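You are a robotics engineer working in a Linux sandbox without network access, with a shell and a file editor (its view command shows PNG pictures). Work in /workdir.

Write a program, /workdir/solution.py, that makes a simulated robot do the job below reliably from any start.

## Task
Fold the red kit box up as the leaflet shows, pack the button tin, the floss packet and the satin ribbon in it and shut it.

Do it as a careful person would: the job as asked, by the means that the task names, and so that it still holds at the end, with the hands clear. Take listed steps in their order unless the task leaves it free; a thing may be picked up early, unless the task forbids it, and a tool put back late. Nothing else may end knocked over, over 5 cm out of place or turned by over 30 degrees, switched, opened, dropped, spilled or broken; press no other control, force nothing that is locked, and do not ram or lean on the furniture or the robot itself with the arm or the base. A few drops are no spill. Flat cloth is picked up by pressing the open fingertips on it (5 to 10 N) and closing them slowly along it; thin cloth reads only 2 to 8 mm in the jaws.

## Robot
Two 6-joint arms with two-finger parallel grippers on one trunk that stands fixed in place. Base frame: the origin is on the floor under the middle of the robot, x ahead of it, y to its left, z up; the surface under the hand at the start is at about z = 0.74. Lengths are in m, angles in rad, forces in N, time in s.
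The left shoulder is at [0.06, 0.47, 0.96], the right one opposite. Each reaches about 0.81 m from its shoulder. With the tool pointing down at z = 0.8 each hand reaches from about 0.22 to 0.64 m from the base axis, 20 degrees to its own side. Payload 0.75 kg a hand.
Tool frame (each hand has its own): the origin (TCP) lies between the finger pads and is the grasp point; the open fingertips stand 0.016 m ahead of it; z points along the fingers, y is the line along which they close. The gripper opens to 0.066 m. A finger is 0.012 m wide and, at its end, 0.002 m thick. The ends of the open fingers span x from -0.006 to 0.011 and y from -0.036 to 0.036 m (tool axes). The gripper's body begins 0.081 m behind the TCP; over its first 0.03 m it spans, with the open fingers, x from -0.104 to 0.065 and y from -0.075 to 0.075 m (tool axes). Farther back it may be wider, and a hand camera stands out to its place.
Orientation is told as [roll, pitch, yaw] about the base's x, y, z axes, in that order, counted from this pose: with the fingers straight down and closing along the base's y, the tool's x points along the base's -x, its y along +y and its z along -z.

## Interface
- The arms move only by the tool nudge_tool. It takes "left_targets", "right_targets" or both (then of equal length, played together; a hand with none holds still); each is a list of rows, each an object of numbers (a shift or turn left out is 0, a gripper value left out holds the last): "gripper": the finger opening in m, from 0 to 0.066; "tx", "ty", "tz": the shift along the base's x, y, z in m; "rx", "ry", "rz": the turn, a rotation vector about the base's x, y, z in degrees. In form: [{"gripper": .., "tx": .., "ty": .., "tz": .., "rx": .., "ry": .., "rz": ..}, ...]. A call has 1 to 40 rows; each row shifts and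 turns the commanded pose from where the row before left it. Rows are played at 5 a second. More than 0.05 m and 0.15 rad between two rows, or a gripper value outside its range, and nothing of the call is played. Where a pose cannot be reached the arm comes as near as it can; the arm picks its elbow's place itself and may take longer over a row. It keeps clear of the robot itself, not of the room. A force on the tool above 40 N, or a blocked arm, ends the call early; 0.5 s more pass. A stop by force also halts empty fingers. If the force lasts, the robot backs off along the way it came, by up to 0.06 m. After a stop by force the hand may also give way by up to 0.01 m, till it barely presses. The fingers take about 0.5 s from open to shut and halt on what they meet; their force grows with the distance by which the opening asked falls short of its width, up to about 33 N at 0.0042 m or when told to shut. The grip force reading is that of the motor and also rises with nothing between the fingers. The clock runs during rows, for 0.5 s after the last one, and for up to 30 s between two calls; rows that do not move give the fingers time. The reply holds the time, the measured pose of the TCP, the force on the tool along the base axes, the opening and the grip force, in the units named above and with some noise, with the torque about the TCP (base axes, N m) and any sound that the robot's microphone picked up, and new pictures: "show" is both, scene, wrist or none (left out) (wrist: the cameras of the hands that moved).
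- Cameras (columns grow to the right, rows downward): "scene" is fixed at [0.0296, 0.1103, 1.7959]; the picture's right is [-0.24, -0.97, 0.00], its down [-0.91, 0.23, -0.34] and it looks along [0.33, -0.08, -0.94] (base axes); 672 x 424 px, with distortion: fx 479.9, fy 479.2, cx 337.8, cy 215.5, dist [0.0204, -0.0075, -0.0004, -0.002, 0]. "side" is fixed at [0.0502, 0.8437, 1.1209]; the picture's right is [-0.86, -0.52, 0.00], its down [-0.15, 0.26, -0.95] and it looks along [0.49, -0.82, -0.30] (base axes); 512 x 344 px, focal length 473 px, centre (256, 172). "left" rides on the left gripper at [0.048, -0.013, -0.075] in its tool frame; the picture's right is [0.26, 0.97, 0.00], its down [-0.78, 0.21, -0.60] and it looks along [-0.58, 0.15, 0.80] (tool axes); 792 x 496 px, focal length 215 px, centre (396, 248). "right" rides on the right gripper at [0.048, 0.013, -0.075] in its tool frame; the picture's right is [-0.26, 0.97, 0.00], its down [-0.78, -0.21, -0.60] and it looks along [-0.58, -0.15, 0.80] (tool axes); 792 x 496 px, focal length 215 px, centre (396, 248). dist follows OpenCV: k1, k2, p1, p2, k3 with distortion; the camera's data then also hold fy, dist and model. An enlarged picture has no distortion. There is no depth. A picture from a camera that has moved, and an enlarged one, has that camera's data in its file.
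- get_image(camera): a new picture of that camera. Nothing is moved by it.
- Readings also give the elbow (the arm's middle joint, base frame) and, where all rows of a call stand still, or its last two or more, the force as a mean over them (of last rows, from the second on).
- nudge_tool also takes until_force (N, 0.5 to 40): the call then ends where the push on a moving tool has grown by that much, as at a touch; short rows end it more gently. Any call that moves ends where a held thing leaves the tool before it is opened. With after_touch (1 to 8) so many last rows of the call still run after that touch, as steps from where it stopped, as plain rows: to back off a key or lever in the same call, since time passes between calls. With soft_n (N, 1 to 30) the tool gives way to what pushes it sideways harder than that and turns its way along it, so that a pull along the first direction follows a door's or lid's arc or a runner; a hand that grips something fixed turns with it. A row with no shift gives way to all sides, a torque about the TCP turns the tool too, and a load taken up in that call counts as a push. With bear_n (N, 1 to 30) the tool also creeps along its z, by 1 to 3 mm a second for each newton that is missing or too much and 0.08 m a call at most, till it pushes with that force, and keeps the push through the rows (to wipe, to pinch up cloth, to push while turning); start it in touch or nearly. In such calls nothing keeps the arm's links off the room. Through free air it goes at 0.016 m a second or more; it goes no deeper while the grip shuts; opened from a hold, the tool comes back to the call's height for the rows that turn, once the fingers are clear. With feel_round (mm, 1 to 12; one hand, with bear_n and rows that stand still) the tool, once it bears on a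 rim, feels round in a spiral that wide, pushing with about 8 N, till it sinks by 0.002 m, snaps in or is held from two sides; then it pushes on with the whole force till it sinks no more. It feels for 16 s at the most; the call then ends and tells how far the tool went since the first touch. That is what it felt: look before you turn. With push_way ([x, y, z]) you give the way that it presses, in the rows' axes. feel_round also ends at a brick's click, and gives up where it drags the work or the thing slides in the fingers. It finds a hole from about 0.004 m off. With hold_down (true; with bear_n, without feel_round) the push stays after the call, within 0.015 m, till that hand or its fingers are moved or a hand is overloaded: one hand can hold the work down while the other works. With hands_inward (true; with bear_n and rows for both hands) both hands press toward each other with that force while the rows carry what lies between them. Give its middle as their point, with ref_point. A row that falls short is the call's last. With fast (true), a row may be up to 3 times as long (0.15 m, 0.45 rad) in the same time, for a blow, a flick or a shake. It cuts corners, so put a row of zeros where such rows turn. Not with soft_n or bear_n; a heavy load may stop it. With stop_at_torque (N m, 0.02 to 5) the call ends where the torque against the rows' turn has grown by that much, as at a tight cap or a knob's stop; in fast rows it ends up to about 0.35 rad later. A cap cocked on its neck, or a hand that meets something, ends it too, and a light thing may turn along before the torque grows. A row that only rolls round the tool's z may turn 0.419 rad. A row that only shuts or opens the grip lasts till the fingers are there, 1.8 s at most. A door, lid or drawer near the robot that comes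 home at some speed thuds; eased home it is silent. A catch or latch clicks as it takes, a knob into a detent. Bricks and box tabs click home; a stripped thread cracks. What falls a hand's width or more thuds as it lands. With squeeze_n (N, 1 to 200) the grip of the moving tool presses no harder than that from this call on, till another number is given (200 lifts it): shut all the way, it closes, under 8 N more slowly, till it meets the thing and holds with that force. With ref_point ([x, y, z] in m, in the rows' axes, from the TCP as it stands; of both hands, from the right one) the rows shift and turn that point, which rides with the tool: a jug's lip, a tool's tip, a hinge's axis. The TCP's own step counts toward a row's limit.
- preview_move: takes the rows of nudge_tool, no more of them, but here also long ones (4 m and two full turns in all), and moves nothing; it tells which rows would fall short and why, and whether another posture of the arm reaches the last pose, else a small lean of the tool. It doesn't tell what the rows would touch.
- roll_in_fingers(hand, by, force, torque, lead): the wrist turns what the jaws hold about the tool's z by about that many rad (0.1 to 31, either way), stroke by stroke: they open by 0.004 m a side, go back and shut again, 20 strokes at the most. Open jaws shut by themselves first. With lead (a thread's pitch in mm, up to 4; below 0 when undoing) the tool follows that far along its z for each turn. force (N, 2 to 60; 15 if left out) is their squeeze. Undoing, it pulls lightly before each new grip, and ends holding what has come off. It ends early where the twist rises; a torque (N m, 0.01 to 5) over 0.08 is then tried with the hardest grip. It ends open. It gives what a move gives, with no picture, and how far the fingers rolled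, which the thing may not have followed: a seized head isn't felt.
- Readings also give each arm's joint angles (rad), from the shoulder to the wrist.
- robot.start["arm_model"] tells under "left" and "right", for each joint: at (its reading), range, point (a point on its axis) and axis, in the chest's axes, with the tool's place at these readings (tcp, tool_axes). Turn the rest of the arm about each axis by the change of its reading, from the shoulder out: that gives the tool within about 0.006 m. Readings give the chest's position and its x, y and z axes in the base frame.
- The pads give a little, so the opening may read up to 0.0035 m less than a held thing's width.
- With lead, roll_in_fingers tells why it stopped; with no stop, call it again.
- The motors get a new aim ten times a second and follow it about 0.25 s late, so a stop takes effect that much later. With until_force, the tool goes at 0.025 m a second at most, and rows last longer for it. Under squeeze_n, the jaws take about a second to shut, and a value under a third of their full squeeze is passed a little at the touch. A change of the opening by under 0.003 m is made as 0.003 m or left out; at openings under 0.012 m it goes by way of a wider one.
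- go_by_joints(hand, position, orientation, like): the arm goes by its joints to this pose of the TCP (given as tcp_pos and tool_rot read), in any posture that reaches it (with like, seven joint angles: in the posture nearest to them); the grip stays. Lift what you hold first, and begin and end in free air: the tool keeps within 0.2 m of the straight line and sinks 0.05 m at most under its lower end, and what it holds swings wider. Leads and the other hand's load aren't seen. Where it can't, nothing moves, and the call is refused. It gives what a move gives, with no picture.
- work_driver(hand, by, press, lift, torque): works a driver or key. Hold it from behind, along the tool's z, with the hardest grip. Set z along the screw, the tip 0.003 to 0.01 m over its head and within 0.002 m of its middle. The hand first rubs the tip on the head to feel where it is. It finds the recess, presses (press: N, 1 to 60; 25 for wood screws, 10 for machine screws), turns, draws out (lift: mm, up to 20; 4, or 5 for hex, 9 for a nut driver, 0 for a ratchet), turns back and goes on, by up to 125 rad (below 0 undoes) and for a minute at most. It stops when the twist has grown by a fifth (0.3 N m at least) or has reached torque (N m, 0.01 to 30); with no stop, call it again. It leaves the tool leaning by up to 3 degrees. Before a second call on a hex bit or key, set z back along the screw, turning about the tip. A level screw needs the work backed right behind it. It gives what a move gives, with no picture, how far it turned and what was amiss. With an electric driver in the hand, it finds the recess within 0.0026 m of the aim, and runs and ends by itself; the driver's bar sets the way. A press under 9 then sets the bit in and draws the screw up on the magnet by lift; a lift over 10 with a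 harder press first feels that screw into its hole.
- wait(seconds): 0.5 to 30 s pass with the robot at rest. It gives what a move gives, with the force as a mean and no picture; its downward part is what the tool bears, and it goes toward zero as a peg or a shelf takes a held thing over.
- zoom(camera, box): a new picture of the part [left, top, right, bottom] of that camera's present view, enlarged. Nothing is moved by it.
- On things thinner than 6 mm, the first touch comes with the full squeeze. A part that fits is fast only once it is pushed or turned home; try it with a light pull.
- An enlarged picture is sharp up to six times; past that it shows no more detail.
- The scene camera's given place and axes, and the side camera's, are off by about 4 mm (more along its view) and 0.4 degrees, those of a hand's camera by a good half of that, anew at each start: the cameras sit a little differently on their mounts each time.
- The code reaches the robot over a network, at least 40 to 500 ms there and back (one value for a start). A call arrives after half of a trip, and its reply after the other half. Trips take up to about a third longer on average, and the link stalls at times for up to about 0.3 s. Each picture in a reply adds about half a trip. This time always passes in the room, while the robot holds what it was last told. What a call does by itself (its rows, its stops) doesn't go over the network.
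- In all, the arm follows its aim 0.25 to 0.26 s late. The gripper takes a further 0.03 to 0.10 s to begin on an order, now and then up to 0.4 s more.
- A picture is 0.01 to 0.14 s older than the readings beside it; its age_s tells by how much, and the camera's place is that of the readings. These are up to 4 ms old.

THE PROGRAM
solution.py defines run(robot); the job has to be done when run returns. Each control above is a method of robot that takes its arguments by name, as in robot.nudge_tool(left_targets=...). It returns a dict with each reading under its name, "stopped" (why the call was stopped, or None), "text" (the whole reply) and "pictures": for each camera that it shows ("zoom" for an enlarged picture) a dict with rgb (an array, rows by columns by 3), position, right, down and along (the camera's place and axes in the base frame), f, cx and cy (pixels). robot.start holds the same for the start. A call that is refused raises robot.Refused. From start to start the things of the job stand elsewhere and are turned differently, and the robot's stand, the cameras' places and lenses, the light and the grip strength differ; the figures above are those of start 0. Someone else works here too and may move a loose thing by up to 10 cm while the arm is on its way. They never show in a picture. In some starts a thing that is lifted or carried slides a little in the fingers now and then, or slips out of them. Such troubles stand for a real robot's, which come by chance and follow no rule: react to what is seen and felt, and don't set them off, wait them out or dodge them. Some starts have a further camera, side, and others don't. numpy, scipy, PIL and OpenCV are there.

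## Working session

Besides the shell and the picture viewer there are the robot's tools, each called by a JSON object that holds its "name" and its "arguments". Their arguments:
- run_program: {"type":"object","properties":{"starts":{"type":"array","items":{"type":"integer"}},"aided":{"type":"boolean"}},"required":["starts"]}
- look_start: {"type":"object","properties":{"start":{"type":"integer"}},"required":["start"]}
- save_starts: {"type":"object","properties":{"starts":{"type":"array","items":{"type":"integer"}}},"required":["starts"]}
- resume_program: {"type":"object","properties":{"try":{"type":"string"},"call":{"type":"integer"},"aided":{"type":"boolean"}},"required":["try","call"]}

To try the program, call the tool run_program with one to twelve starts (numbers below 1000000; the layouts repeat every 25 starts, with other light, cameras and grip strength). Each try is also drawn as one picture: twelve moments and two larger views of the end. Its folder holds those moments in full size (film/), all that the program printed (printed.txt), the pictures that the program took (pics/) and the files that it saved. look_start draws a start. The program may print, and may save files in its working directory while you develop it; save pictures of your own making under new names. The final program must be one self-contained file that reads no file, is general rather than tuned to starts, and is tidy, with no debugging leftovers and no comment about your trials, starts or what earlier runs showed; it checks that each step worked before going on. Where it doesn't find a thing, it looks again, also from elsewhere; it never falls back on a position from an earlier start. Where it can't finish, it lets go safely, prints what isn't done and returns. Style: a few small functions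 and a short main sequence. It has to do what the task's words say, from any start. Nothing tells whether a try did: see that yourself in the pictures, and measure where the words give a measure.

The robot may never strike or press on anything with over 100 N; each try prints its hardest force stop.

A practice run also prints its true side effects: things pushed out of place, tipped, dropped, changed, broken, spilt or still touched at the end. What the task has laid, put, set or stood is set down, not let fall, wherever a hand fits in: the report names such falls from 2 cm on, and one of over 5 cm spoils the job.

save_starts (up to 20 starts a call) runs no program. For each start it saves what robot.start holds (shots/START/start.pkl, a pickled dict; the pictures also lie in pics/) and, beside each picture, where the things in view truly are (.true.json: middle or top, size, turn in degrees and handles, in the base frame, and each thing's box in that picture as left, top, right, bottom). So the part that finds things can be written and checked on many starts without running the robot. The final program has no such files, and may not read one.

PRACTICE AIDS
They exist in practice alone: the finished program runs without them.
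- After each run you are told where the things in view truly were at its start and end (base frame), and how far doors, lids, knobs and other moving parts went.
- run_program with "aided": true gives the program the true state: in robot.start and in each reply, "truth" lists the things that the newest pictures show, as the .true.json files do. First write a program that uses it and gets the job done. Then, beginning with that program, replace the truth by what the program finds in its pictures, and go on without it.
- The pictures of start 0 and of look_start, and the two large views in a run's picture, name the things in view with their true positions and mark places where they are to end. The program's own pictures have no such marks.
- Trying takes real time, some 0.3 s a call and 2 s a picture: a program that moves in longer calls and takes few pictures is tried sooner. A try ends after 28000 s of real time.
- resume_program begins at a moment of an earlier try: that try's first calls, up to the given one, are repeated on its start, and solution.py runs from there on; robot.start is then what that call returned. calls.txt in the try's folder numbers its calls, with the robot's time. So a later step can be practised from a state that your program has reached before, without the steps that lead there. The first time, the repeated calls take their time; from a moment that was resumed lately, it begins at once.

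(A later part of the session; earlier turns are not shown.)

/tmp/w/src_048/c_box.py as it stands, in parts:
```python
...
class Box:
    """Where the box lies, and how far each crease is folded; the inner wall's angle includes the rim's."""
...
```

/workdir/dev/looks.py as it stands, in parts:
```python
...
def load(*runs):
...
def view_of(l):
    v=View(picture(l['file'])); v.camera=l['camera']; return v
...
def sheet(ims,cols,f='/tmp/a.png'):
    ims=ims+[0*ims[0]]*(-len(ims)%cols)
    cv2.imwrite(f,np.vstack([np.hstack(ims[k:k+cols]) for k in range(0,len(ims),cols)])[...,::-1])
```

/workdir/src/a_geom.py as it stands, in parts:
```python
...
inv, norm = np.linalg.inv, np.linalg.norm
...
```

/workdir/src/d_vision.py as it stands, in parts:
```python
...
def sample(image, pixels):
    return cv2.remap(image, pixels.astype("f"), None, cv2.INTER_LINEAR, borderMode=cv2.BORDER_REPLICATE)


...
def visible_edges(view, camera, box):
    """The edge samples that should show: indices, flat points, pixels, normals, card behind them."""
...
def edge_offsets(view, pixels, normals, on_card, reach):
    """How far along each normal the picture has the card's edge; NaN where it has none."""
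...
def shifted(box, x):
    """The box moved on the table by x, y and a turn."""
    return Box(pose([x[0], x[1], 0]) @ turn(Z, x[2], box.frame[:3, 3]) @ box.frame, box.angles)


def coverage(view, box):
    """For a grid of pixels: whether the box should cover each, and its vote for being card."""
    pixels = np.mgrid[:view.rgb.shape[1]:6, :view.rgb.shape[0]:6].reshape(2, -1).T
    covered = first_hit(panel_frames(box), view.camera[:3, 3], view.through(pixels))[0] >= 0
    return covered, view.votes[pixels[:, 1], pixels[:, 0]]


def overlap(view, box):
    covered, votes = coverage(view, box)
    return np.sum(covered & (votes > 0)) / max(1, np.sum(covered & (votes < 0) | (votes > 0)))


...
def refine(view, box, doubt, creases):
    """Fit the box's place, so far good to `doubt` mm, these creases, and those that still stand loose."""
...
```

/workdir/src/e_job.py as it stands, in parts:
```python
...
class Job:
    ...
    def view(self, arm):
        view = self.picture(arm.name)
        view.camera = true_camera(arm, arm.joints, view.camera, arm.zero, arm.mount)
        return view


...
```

View /tmp/a.png

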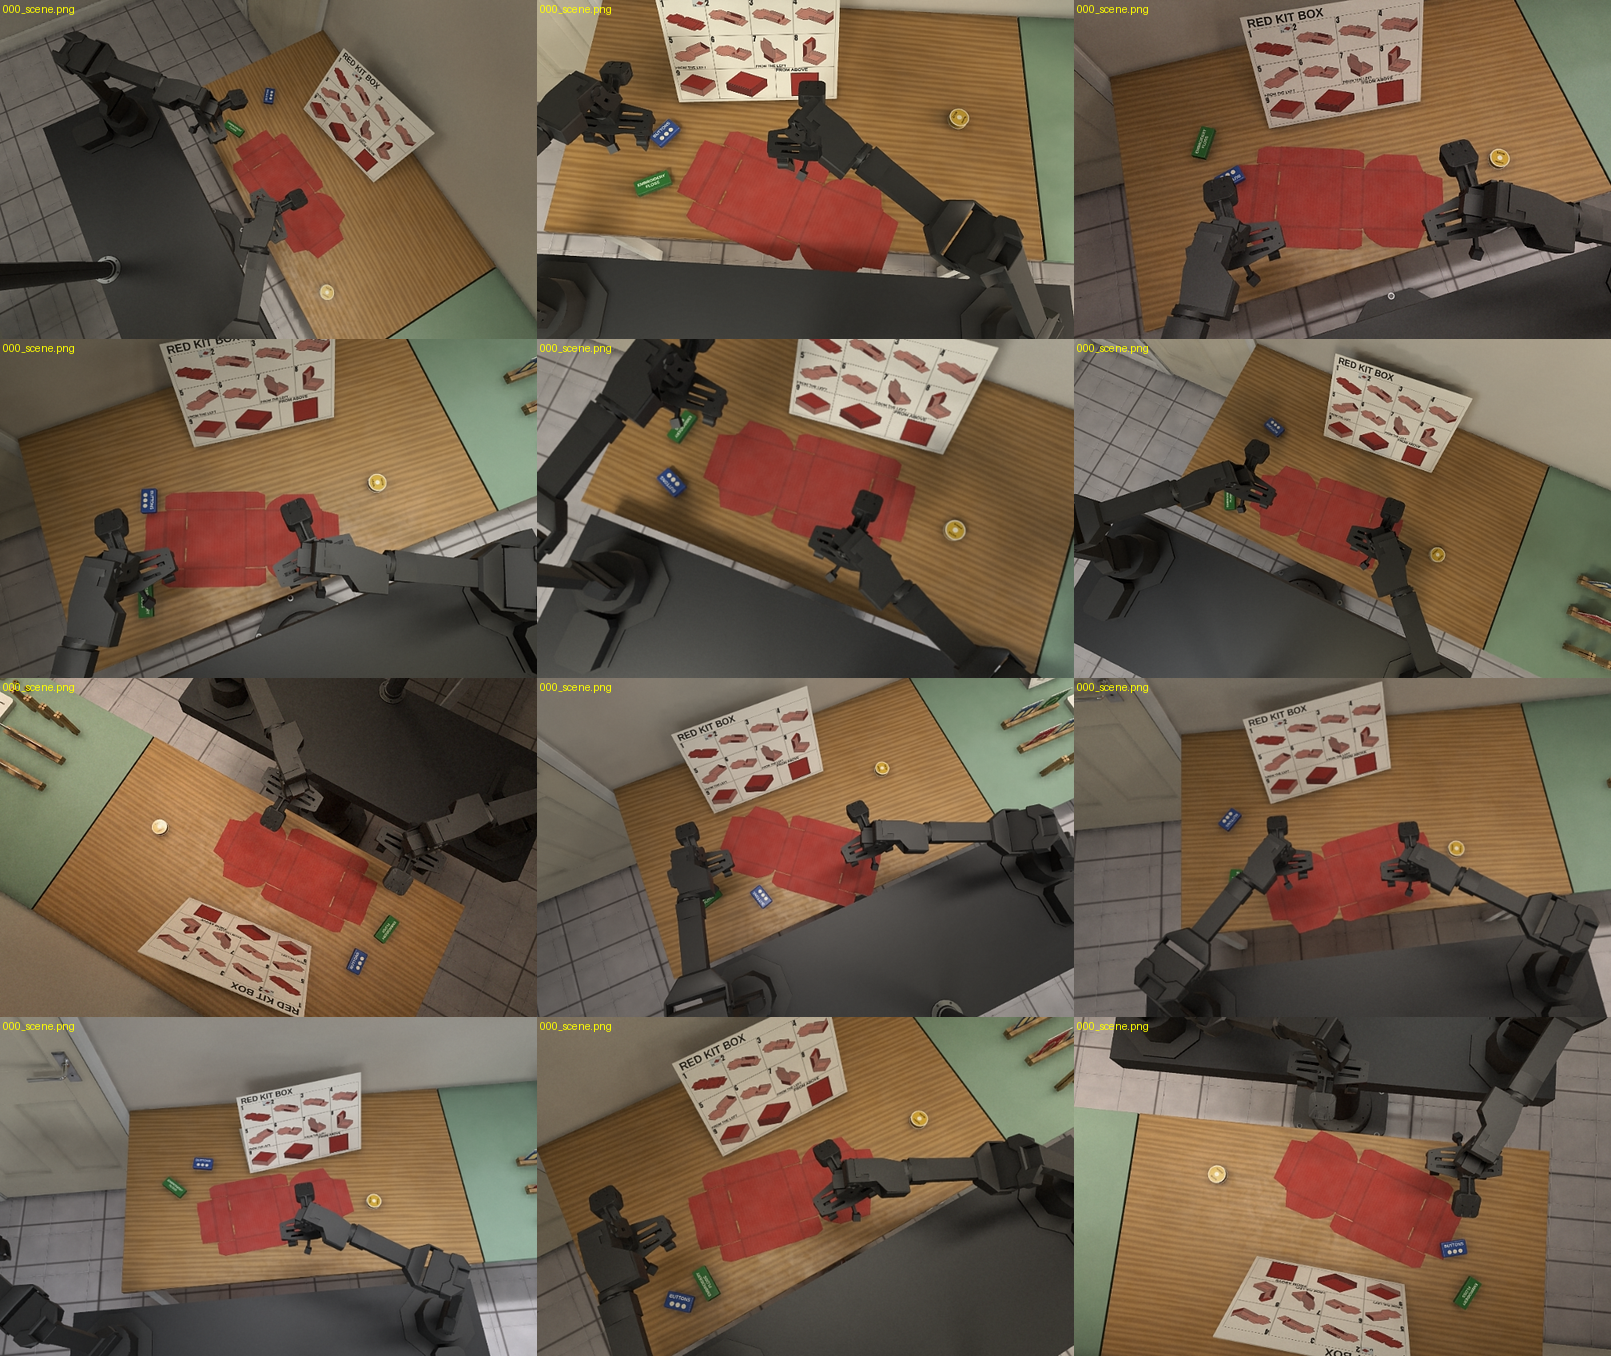

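```bash
cd /workdir && cat > /tmp/w/l3.py <<'EOF'
exec(open('/workdir/dev/looks.py').read())
L=load('039','040','044','045','046','048'); print(len(L)); rng=np.random.default_rng(0); o=[]
for l in L:
    v=view_of(l); b=Box(*l['true']); t0=time.time()
    r=refine(v,b,3,l['creases']); a=overlap(v,r)
    d=rng.uniform(0,6.28); w=refine(v,shifted(b,[50*np.cos(d),50*np.sin(d),0]),3,()); 
    o.append((a,overlap(v,w),norm(r.frame[:2,3]-b.frame[:2,3])))
    if a<0.85: print(l['run'],l['n'],l['arm'],l['creases'],f'{a:.2f}',l['file'].split('/')[-1])
o=np.array(o); np.set_printoptions(precision=2); print(np.percentile(o,[0,2,10,50,90,98,100],axis=0))
EOF
python3 /tmp/w/l3.py
```

```text
159
039_start0 33 left () 0.83 042_left.png
039_start0 37 left () 0.83 047_left.png
039_start0 110 left ('inner',) 0.80 133_left.png
039_start0 116 left ('inner',) 0.80 139_left.png
039_start0 123 left ('inner',) 0.77 147_left.png
039_start0 132 left ('front',) 0.81 157_left.png
039_start0 139 left ('front', 'inner') 0.80 165_left.png
039_start6 110 right ('inner',) 0.81 133_right.png
039_start6 207 left () 0.79 236_left.png
039_start6 213 left ('far wing',) 0.84 242_left.png
039_start7 74 left ('far side',) 0.84 094_left.png
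039_start7 116 left ('inner',) 0.78 141_left.png
039_start7 122 left ('inner',) 0.78 147_left.png
039_start7 128 left ('inner',) 0.79 153_left.png
039_start7 144 left ('front',) 0.83 171_left.png
040_start0 132 left ('front',) 0.85 164_left.png
040_start0 139 left ('front', 'inner') 0.81 172_left.png
040_start0 237 right () 0.80 274_right.png
040_start0 250 right ('near wing',) 0.80 287_right.png
040_start0 255 right () 0.80 292_right.png
040_start0 261 right ('flap',) 0.85 298_right.png
040_start0 268 right ('flap',) 0.74 305_right.png
044_start0 288 right () 0.85 339_right.png
044_start0 316 left () 0.79 367_left.png
044_start0 319 left () 0.78 370_left.png
046_start0 325 right () 0.85 373_right.png
046_start0 344 left () 0.77 392_left.png
046_start0 350 left () 0.84 398_left.png
048_start0 355 left () 0.78 406_left.png
048_start0 358 left () 0.75 409_left.png
048_start0 362 left () 0.75 413_left.png
048_start0 366 right () 0.75 417_right.png
048_start0 370 right () 0.75 421_right.png
[[0.74 0.37 0.01]
 [0.75 0.39 0.22]
 [0.8  0.46 0.4 ]
 [0.94 0.62 1.05]
 [0.98 0.78 2.21]
 [0.98 0.83 4.45]
 [0.98 0.93 5.95]]
```

```bash
cd /workdir && cat > /tmp/w/l4.py <<'EOF'
exec(open('/workdir/dev/looks.py').read())
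L=load('039','040','044','048'); ims=[]
want={('039_start0',33),('039_start0',123),('040_start0',268),('040_start0',237),('044_start0',319),('048_start0',366)}
for l in L:
    if (l['run'],l['n']) not in want: continue
    v=view_of(l); b=Box(*l['true']); r=refine(v,b,3,l['creases'])
    cov,votes=coverage(v,r); px=np.mgrid[:v.rgb.shape[1]:6,:v.rgb.shape[0]:6].reshape(2,-1).T
    im=v.rgb.copy()
    for p in px[cov&(votes<0)]: cv2.circle(im,tuple(p),1,(0,0,255),-1)
    for p in px[~cov&(votes>0)]: cv2.circle(im,tuple(p),1,(0,255,0),-1)
    ims.append(cv2.resize(im,None,fx=.75,fy=.75,interpolation=cv2.INTER_AREA))
sheet(ims,2)
EOF
python3 /tmp/w/l4.py
```

```text
(no output)
```

View /tmp/a.png

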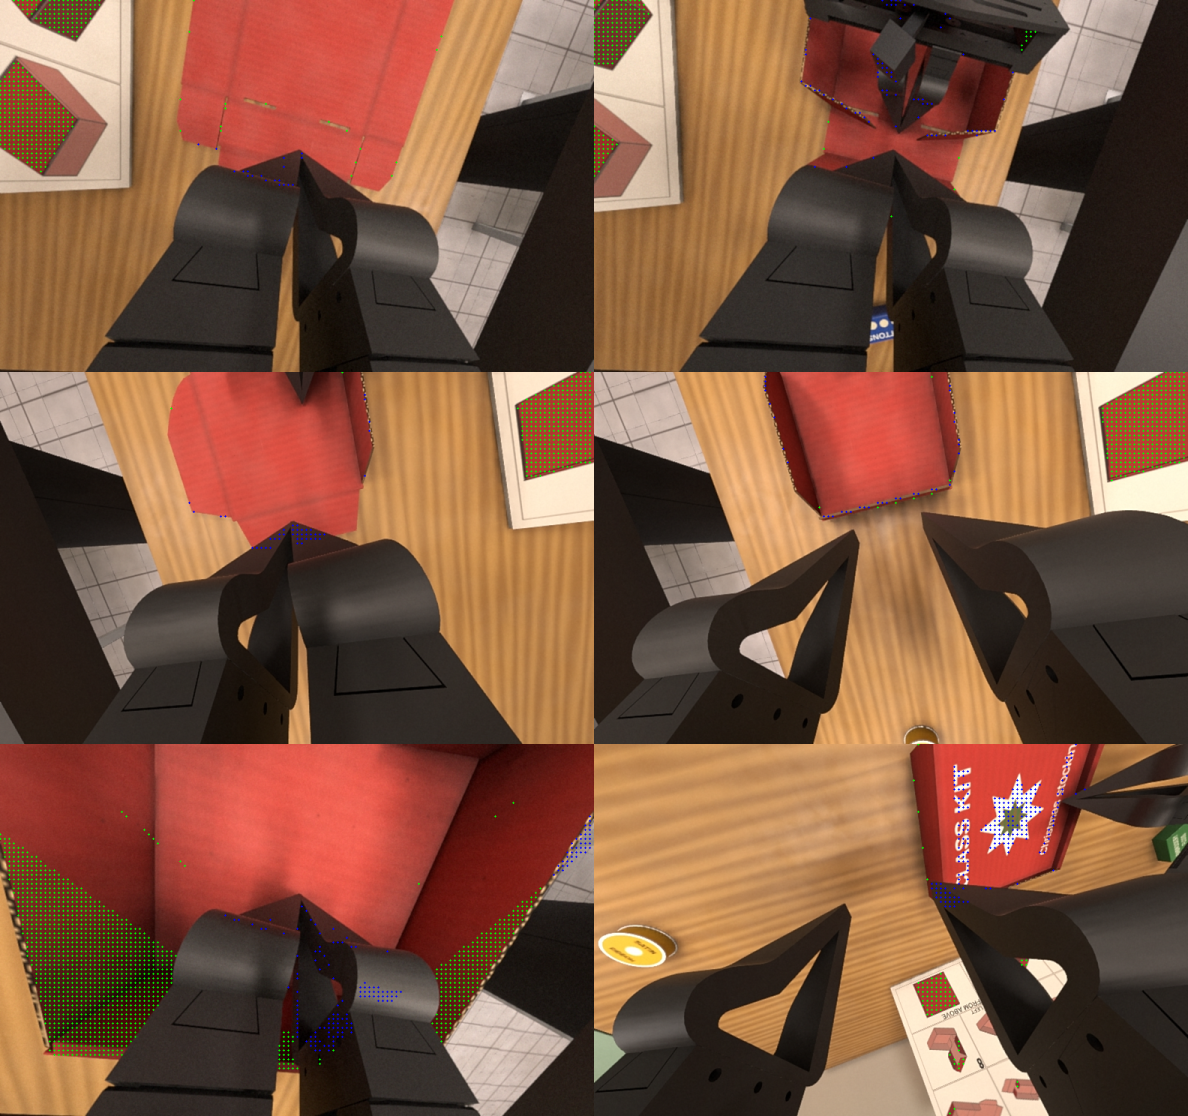

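```bash
cd /workdir && cat > /tmp/w/l3.py <<'EOF'
exec(open('/workdir/dev/looks.py').read())
def agreement(view, box):
    _, _, pixels, normals, on_card = visible_edges(view, view.camera, box)
    beside = sample(view.votes, np.array([pixels - 4 * normals, pixels + 4 * normals]))
    plain = ~on_card & np.all(abs(beside) > 0.5, axis=0)
    return np.sum(plain & ~np.isnan(edge_offsets(view, pixels, normals, on_card, 3))) / max(1, plain.sum()), plain.sum()
L=load('039','040','044','045','046','048'); print(len(L)); rng=np.random.default_rng(0); o=[]
for l in L:
    v=view_of(l); b=Box(*l['true']); t0=time.time()
    r=refine(v,b,3,l['creases']); a,n=agreement(v,r); e=[]
    for m in (20,50):
        d=rng.uniform(0,6.28); w=refine(v,shifted(b,[m*np.cos(d),m*np.sin(d),0]),3,()); e.append(agreement(v,w)[0] if norm(w.frame[:2,3]-b.frame[:2,3])>8 else np.nan)
    o.append((a,n,*e))
    if a<0.7: print(l['run'],l['n'],l['arm'],l['creases'],f'{a:.2f}',n,l['file'].split('/')[-1])
o=np.array(o); np.set_printoptions(precision=2); print(np.nanpercentile(o,[0,2,10,50,90,98,100],axis=0))
EOF
python3 /tmp/w/l3.py
```

```text
159
039_start0 116 left ('inner',) 0.67 126 139_left.png
039_start0 231 left () 0.68 69 258_left.png
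039_start0 236 left () 0.67 69 263_left.png
039_start6 148 right () 0.56 82 175_right.png
039_start6 164 right () 0.69 62 191_right.png
039_start6 169 right () 0.70 63 196_right.png
039_start7 74 left ('far side',) 0.67 301 094_left.png
039_start7 116 left ('inner',) 0.69 136 141_left.png
039_start7 122 left ('inner',) 0.67 139 147_left.png
039_start7 128 left ('inner',) 0.64 122 153_left.png
044_start0 312 left () 0.61 62 363_left.png
044_start0 316 left () 0.02 62 367_left.png
044_start0 319 left () 0.05 66 370_left.png
044_start0 322 left () 0.59 58 373_left.png
044_start0 325 left () 0.61 57 376_left.png
045_start0 312 left () 0.41 58 359_left.png
045_start0 318 right ('back', 'flap') 0.66 211 365_right.png
046_start0 312 left () 0.60 67 360_left.png
046_start0 322 right () 0.56 41 370_right.png
046_start0 337 left () 0.62 61 385_left.png
046_start0 340 left () 0.53 58 388_left.png
[[  0.02  41.     0.     0.  ]
 [  0.54  55.     0.     0.  ]
 [  0.67  58.     0.     0.  ]
 [  0.93 158.     0.13   0.01]
 [  0.99 236.2    0.45   0.24]
 [  1.   262.36   0.6    0.38]
 [  1.   301.     0.76   0.71]]
```

```bash
cd /workdir && cat > /tmp/w/st.py <<'EOF'
import pickle,glob
seen=set()
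for f in sorted(glob.glob('/workdir/runs/*/dev.pkl')):
    try: calls=pickle.load(open(f,'rb'))[2]
    except Exception as e: continue
    for c in calls:
        r=c[-1]
        ks=[k for k in r if not k.startswith(('left_','right_','chest')) and k not in('clock','stopped','text','truth')]
        key=(str(r.get('stopped'))[:30],tuple(k[:25] for k in ks))
        if key not in seen:
            seen.add(key); print(f.split('/')[-2],c[0],c[1],'|',r.get('stopped'),'|',{k:str(r[k])[:250] for k in ks})
EOF
python3 /tmp/w/st.py | cut -c1-700
```

```text
012_start0 1 nudge_tool | None | {"left joints allow a turn about the tool's z of": '[2.967, -2.967]'}
012_start0 2 nudge_tool | None | {"right joints allow a turn about the tool's z of": '[2.967, -2.967]'}
012_start0 3 get_image | None | {'taken': ''}
012_start6 63 nudge_tool | stopped in row 10 (right hand): the force on the tool passed its limit at 51 N (the readings are from after the stop); the commanded pose is now the measured one | {"right joints allow a turn about the tool's z of": '[1.571, -4.363]', 'stops so far': '1, the hardest at 51 N', 'stopped in row 10 (right hand)': 'the force on the tool passed its limit at 51 N (the readings are from after the stop); the commanded pose is now the measured one'}
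013_start6 48 zoom | None | {'5.64 times; it has an f, cx and cy of its own': ''}
015_start0 29 nudge_tool | None | {"left joints allow a turn about the tool's z of": '[3.491, -2.618]', "right joints allow a turn about the tool's z of": '[2.793, -3.316]'}
015_start0 95 nudge_tool | stopped in row 7 (left hand): the force on the tool passed its limit at 47 N (the readings are from after the stop); the commanded pose is now the measured one | {"left joints allow a turn about the tool's z of": '[1.745, -4.189]', 'stops so far': '1, the hardest at 47 N', 'stopped in row 7 (left hand)': 'the force on the tool passed its limit at 47 N (the readings are from after the stop); the commanded pose is now the measured one'}
015_start0 96 nudge_tool | None | {"left joints allow a turn about the tool's z of": '[1.92, -4.014]', 'stops so far': '1, the hardest at 47 N'}
015_start0 121 nudge_tool | stopped in row 8 (left hand): the force on the tool passed its limit at 46 N (the readings are from after the stop); the commanded pose is now the measured one | {"left joints allow a turn about the tool's z of": '[1.745, -4.189]', 'stops so far': '5, the hardest at 49 N', 'stopped in row 8 (left hand)': 'the force on the tool passed its limit at 46 N (the readings are from after the stop); the commanded pose is now the measured one'}
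015_start7 93 nudge_tool | stopped in row 9 (left hand): the force on the tool passed its limit at 42 N (the readings are from after the stop); the commanded pose is now the measured one | {"left joints allow a turn about the tool's z of": '[1.745, -4.189]', 'stops so far': '2, the hardest at 43 N', 'stopped in row 9 (left hand)': 'the force on the tool passed its limit at 42 N (the readings are from after the stop); the commanded pose is now the measured one'}
016_start0 53 nudge_tool | stopped in row 2 (left hand): the force on the tool passed its limit at 40 N (the readings are from after the stop); the commanded pose is now the measured one | {"left joints allow a turn about the tool's z of": '[2.967, -2.967]', 'stops so far': '1, the hardest at 40 N', 'stopped in row 2 (left hand)': 'the force on the tool passed its limit at 40 N (the readings are from after the stop); the commanded pose is now the measured one'}
016_start0 55 nudge_tool | None | {"right joints allow a turn about the tool's z of": '[4.014, -1.92]', 'stops so far': '1, the hardest at 40 N'}
016_start0 61 nudge_tool | stopped in row 2 (right hand): the force on the tool passed its limit at 42 N (the readings are from after the stop); the commanded pose is now the measured one | {"right joints allow a turn about the tool's z of": '[4.189, -1.745]', 'stops so far': '2, the hardest at 42 N', 'stopped in row 2 (right hand)': 'the force on the tool passed its limit at 42 N (the readings are from after the stop); the commanded pose is now the measured one'}
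017_start0 40 nudge_tool | stopped in row 16 (left hand): the force on the tool passed its limit at 40 N (the readings are from after the stop); the commanded pose is now the measured one | {"left joints allow a turn about the tool's z of": '[2.443, -3.491]', 'stops so far': '1, the hardest at 40 N', 'stopped in row 16 (left hand)': 'the force on the tool passed its limit at 40 N (the readings are from after the stop); the commanded pose is now the measured one'}
017_start6 40 nudge_tool | stopped in row 16 (right hand): the force on the tool passed its limit at 40 N (the readings are from after the stop); the commanded pose is now the measured one | {"right joints allow a turn about the tool's z of": '[3.491, -2.618]', 'stops so far': '1, the hardest at 40 N', 'stopped in row 16 (right hand)': 'the force on the tool passed its limit at 40 N (the readings are from after the stop); the commanded pose is now the measured one'}
017_start7 70 nudge_tool | stopped in row 15 (left hand): the arm was blocked (hand on something outside); the commanded pose is now the measured one | {"left joints allow a turn about the tool's z of": '[2.618, -3.491]', 'stops so far': '1', 'stopped in row 15 (left hand)': 'the arm was blocked (hand on something outside); the commanded pose is now the measured one'}
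018_start31 60 nudge_tool | stopped in row 11 (right hand): the force on the tool passed its limit at 40 N (the readings are from after the stop) (hand on the other arm); the commanded pose is now the measured one | {"right joints allow a turn about the tool's z of": '[1.222, -4.712]', 'stops so far': '1, the hardest at 40 N', 'stopped in row 11 (right hand)': 'the force on the tool passed its limit at 40 N (the readings are from after the stop) (hand on the other arm); the commanded pose is now the measured one'}
018_start6 60 nudge_tool | stopped in row 12 (right hand): the force on the tool passed its limit at 40 N (the readings are from after the stop) (hand on the other arm); the commanded pose is now the measured one | {"right joints allow a turn about the tool's z of": '[1.222, -4.887]', 'stops so far': '1, the hardest at 40 N', 'stopped in row 12 (right hand)': 'the force on the tool passed its limit at 40 N (the readings are from after the stop) (hand on the other arm); the commanded pose is now the measured one'}
021_start0 47 zoom | None | {'6.60 times; it has an f, cx and cy of its own': ''}
021_start0 51 zoom | None | {'6.53 times; it has an f, cx and cy of its own': ''}
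022_start6 94 nudge_tool | None | {'right hand out of reach, approached as far as the arm can': "row 8 (row 8: the arm would meet the robot's body; short by 0.009 m and 0.0 rad)", "right joints allow a turn about the tool's z of": '[0.349, 0.0]'}
024_start0 90 wait | None | {}
024_start0 100 nudge_tool | stopped in row 12 (left hand): the force on the tool passed its limit at 51 N (the readings are from after the stop); the commanded pose is now the measured one | {"left joints allow a turn about the tool's z of": '[5.236, -0.698]', 'stops so far': '1, the hardest at 51 N', 'stopped in row 12 (left hand)': 'the force on the tool passed its limit at 51 N (the readings are from after the stop); the commanded pose is now the measured one'}
026_start0 136 nudge_tool | stopped in row 21 (left hand): the arm was blocked (hand on something outside); the commanded pose is now the measured one | {"left joints allow a turn about the tool's z of": '[4.538, -1.571]', 'stops so far': '1', 'stopped in row 21 (left hand)': 'the arm was blocked (hand on something outside); the commanded pose is now the measured one'}
028_start6 136 nudge_tool | stopped in row 7 (right hand): the force on the tool passed its limit at 44 N (the readings are from after the stop); the commanded pose is now the measured one | {"right joints allow a turn about the tool's z of": '[2.094, -3.84]', 'stops so far': '1, the hardest at 44 N', 'stopped in row 7 (right hand)': 'the force on the tool passed its limit at 44 N (the readings are from after the stop); the commanded pose is now the measured one'}
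029_start6 142 nudge_tool | stopped in row 6 (right hand): the force on the tool passed its limit at 44 N (the readings are from after the stop); the commanded pose is now the measured one | {"right joints allow a turn about the tool's z of": '[2.094, -3.84]', 'stops so far': '1, the hardest at 44 N', 'stopped in row 6 (right hand)': 'the force on the tool passed its limit at 44 N (the readings are from after the stop); the commanded pose is now the measured one'}
036_start6 188 nudge_tool | None | {'left hand out of reach, approached as far as the arm can': 'row 21 (row 21: the arm would meet the other arm; short by 0.005 m and 0.105 rad)', "left joints allow a turn about the tool's z of": '[0.0, -2.094]'}
038_start6 212 nudge_tool | None | {"right joints allow a turn about the tool's z of": '[2.094, -3.84]', 'heard': 'click, click'}
040_start0 166 nudge_tool | None | {"left joints allow a turn about the tool's z of": '[3.84, -2.269]', 'heard': 'click, click'}
042_start0 290 nudge_tool | stopped in row 26 (left hand): the force on the tool passed its limit at 44 N (the readings are from after the stop); the commanded pose is now the measured one | {"right joints allow a turn about the tool's z of": '[2.269, -3.84]', 'stops so far': '1, the hardest at 44 N', 'stopped in row 26 (left hand)': 'the force on the tool passed its limit at 44 N (the readings are from after the stop); the commanded pose is now the measured one'}
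045_start0 319 nudge_tool | stopped in row 23 (right hand): the force on the tool passed its limit at 40 N (the readings are from after the stop); the commanded pose is now the measured one | {"right joints allow a turn about the tool's z of": '[4.189, -1.745]', 'stops so far': '1, the hardest at 40 N', 'stopped in row 23 (right hand)': 'the force on the tool passed its limit at 40 N (the readings are from after the stop); the commanded pose is now the measured one'}
```

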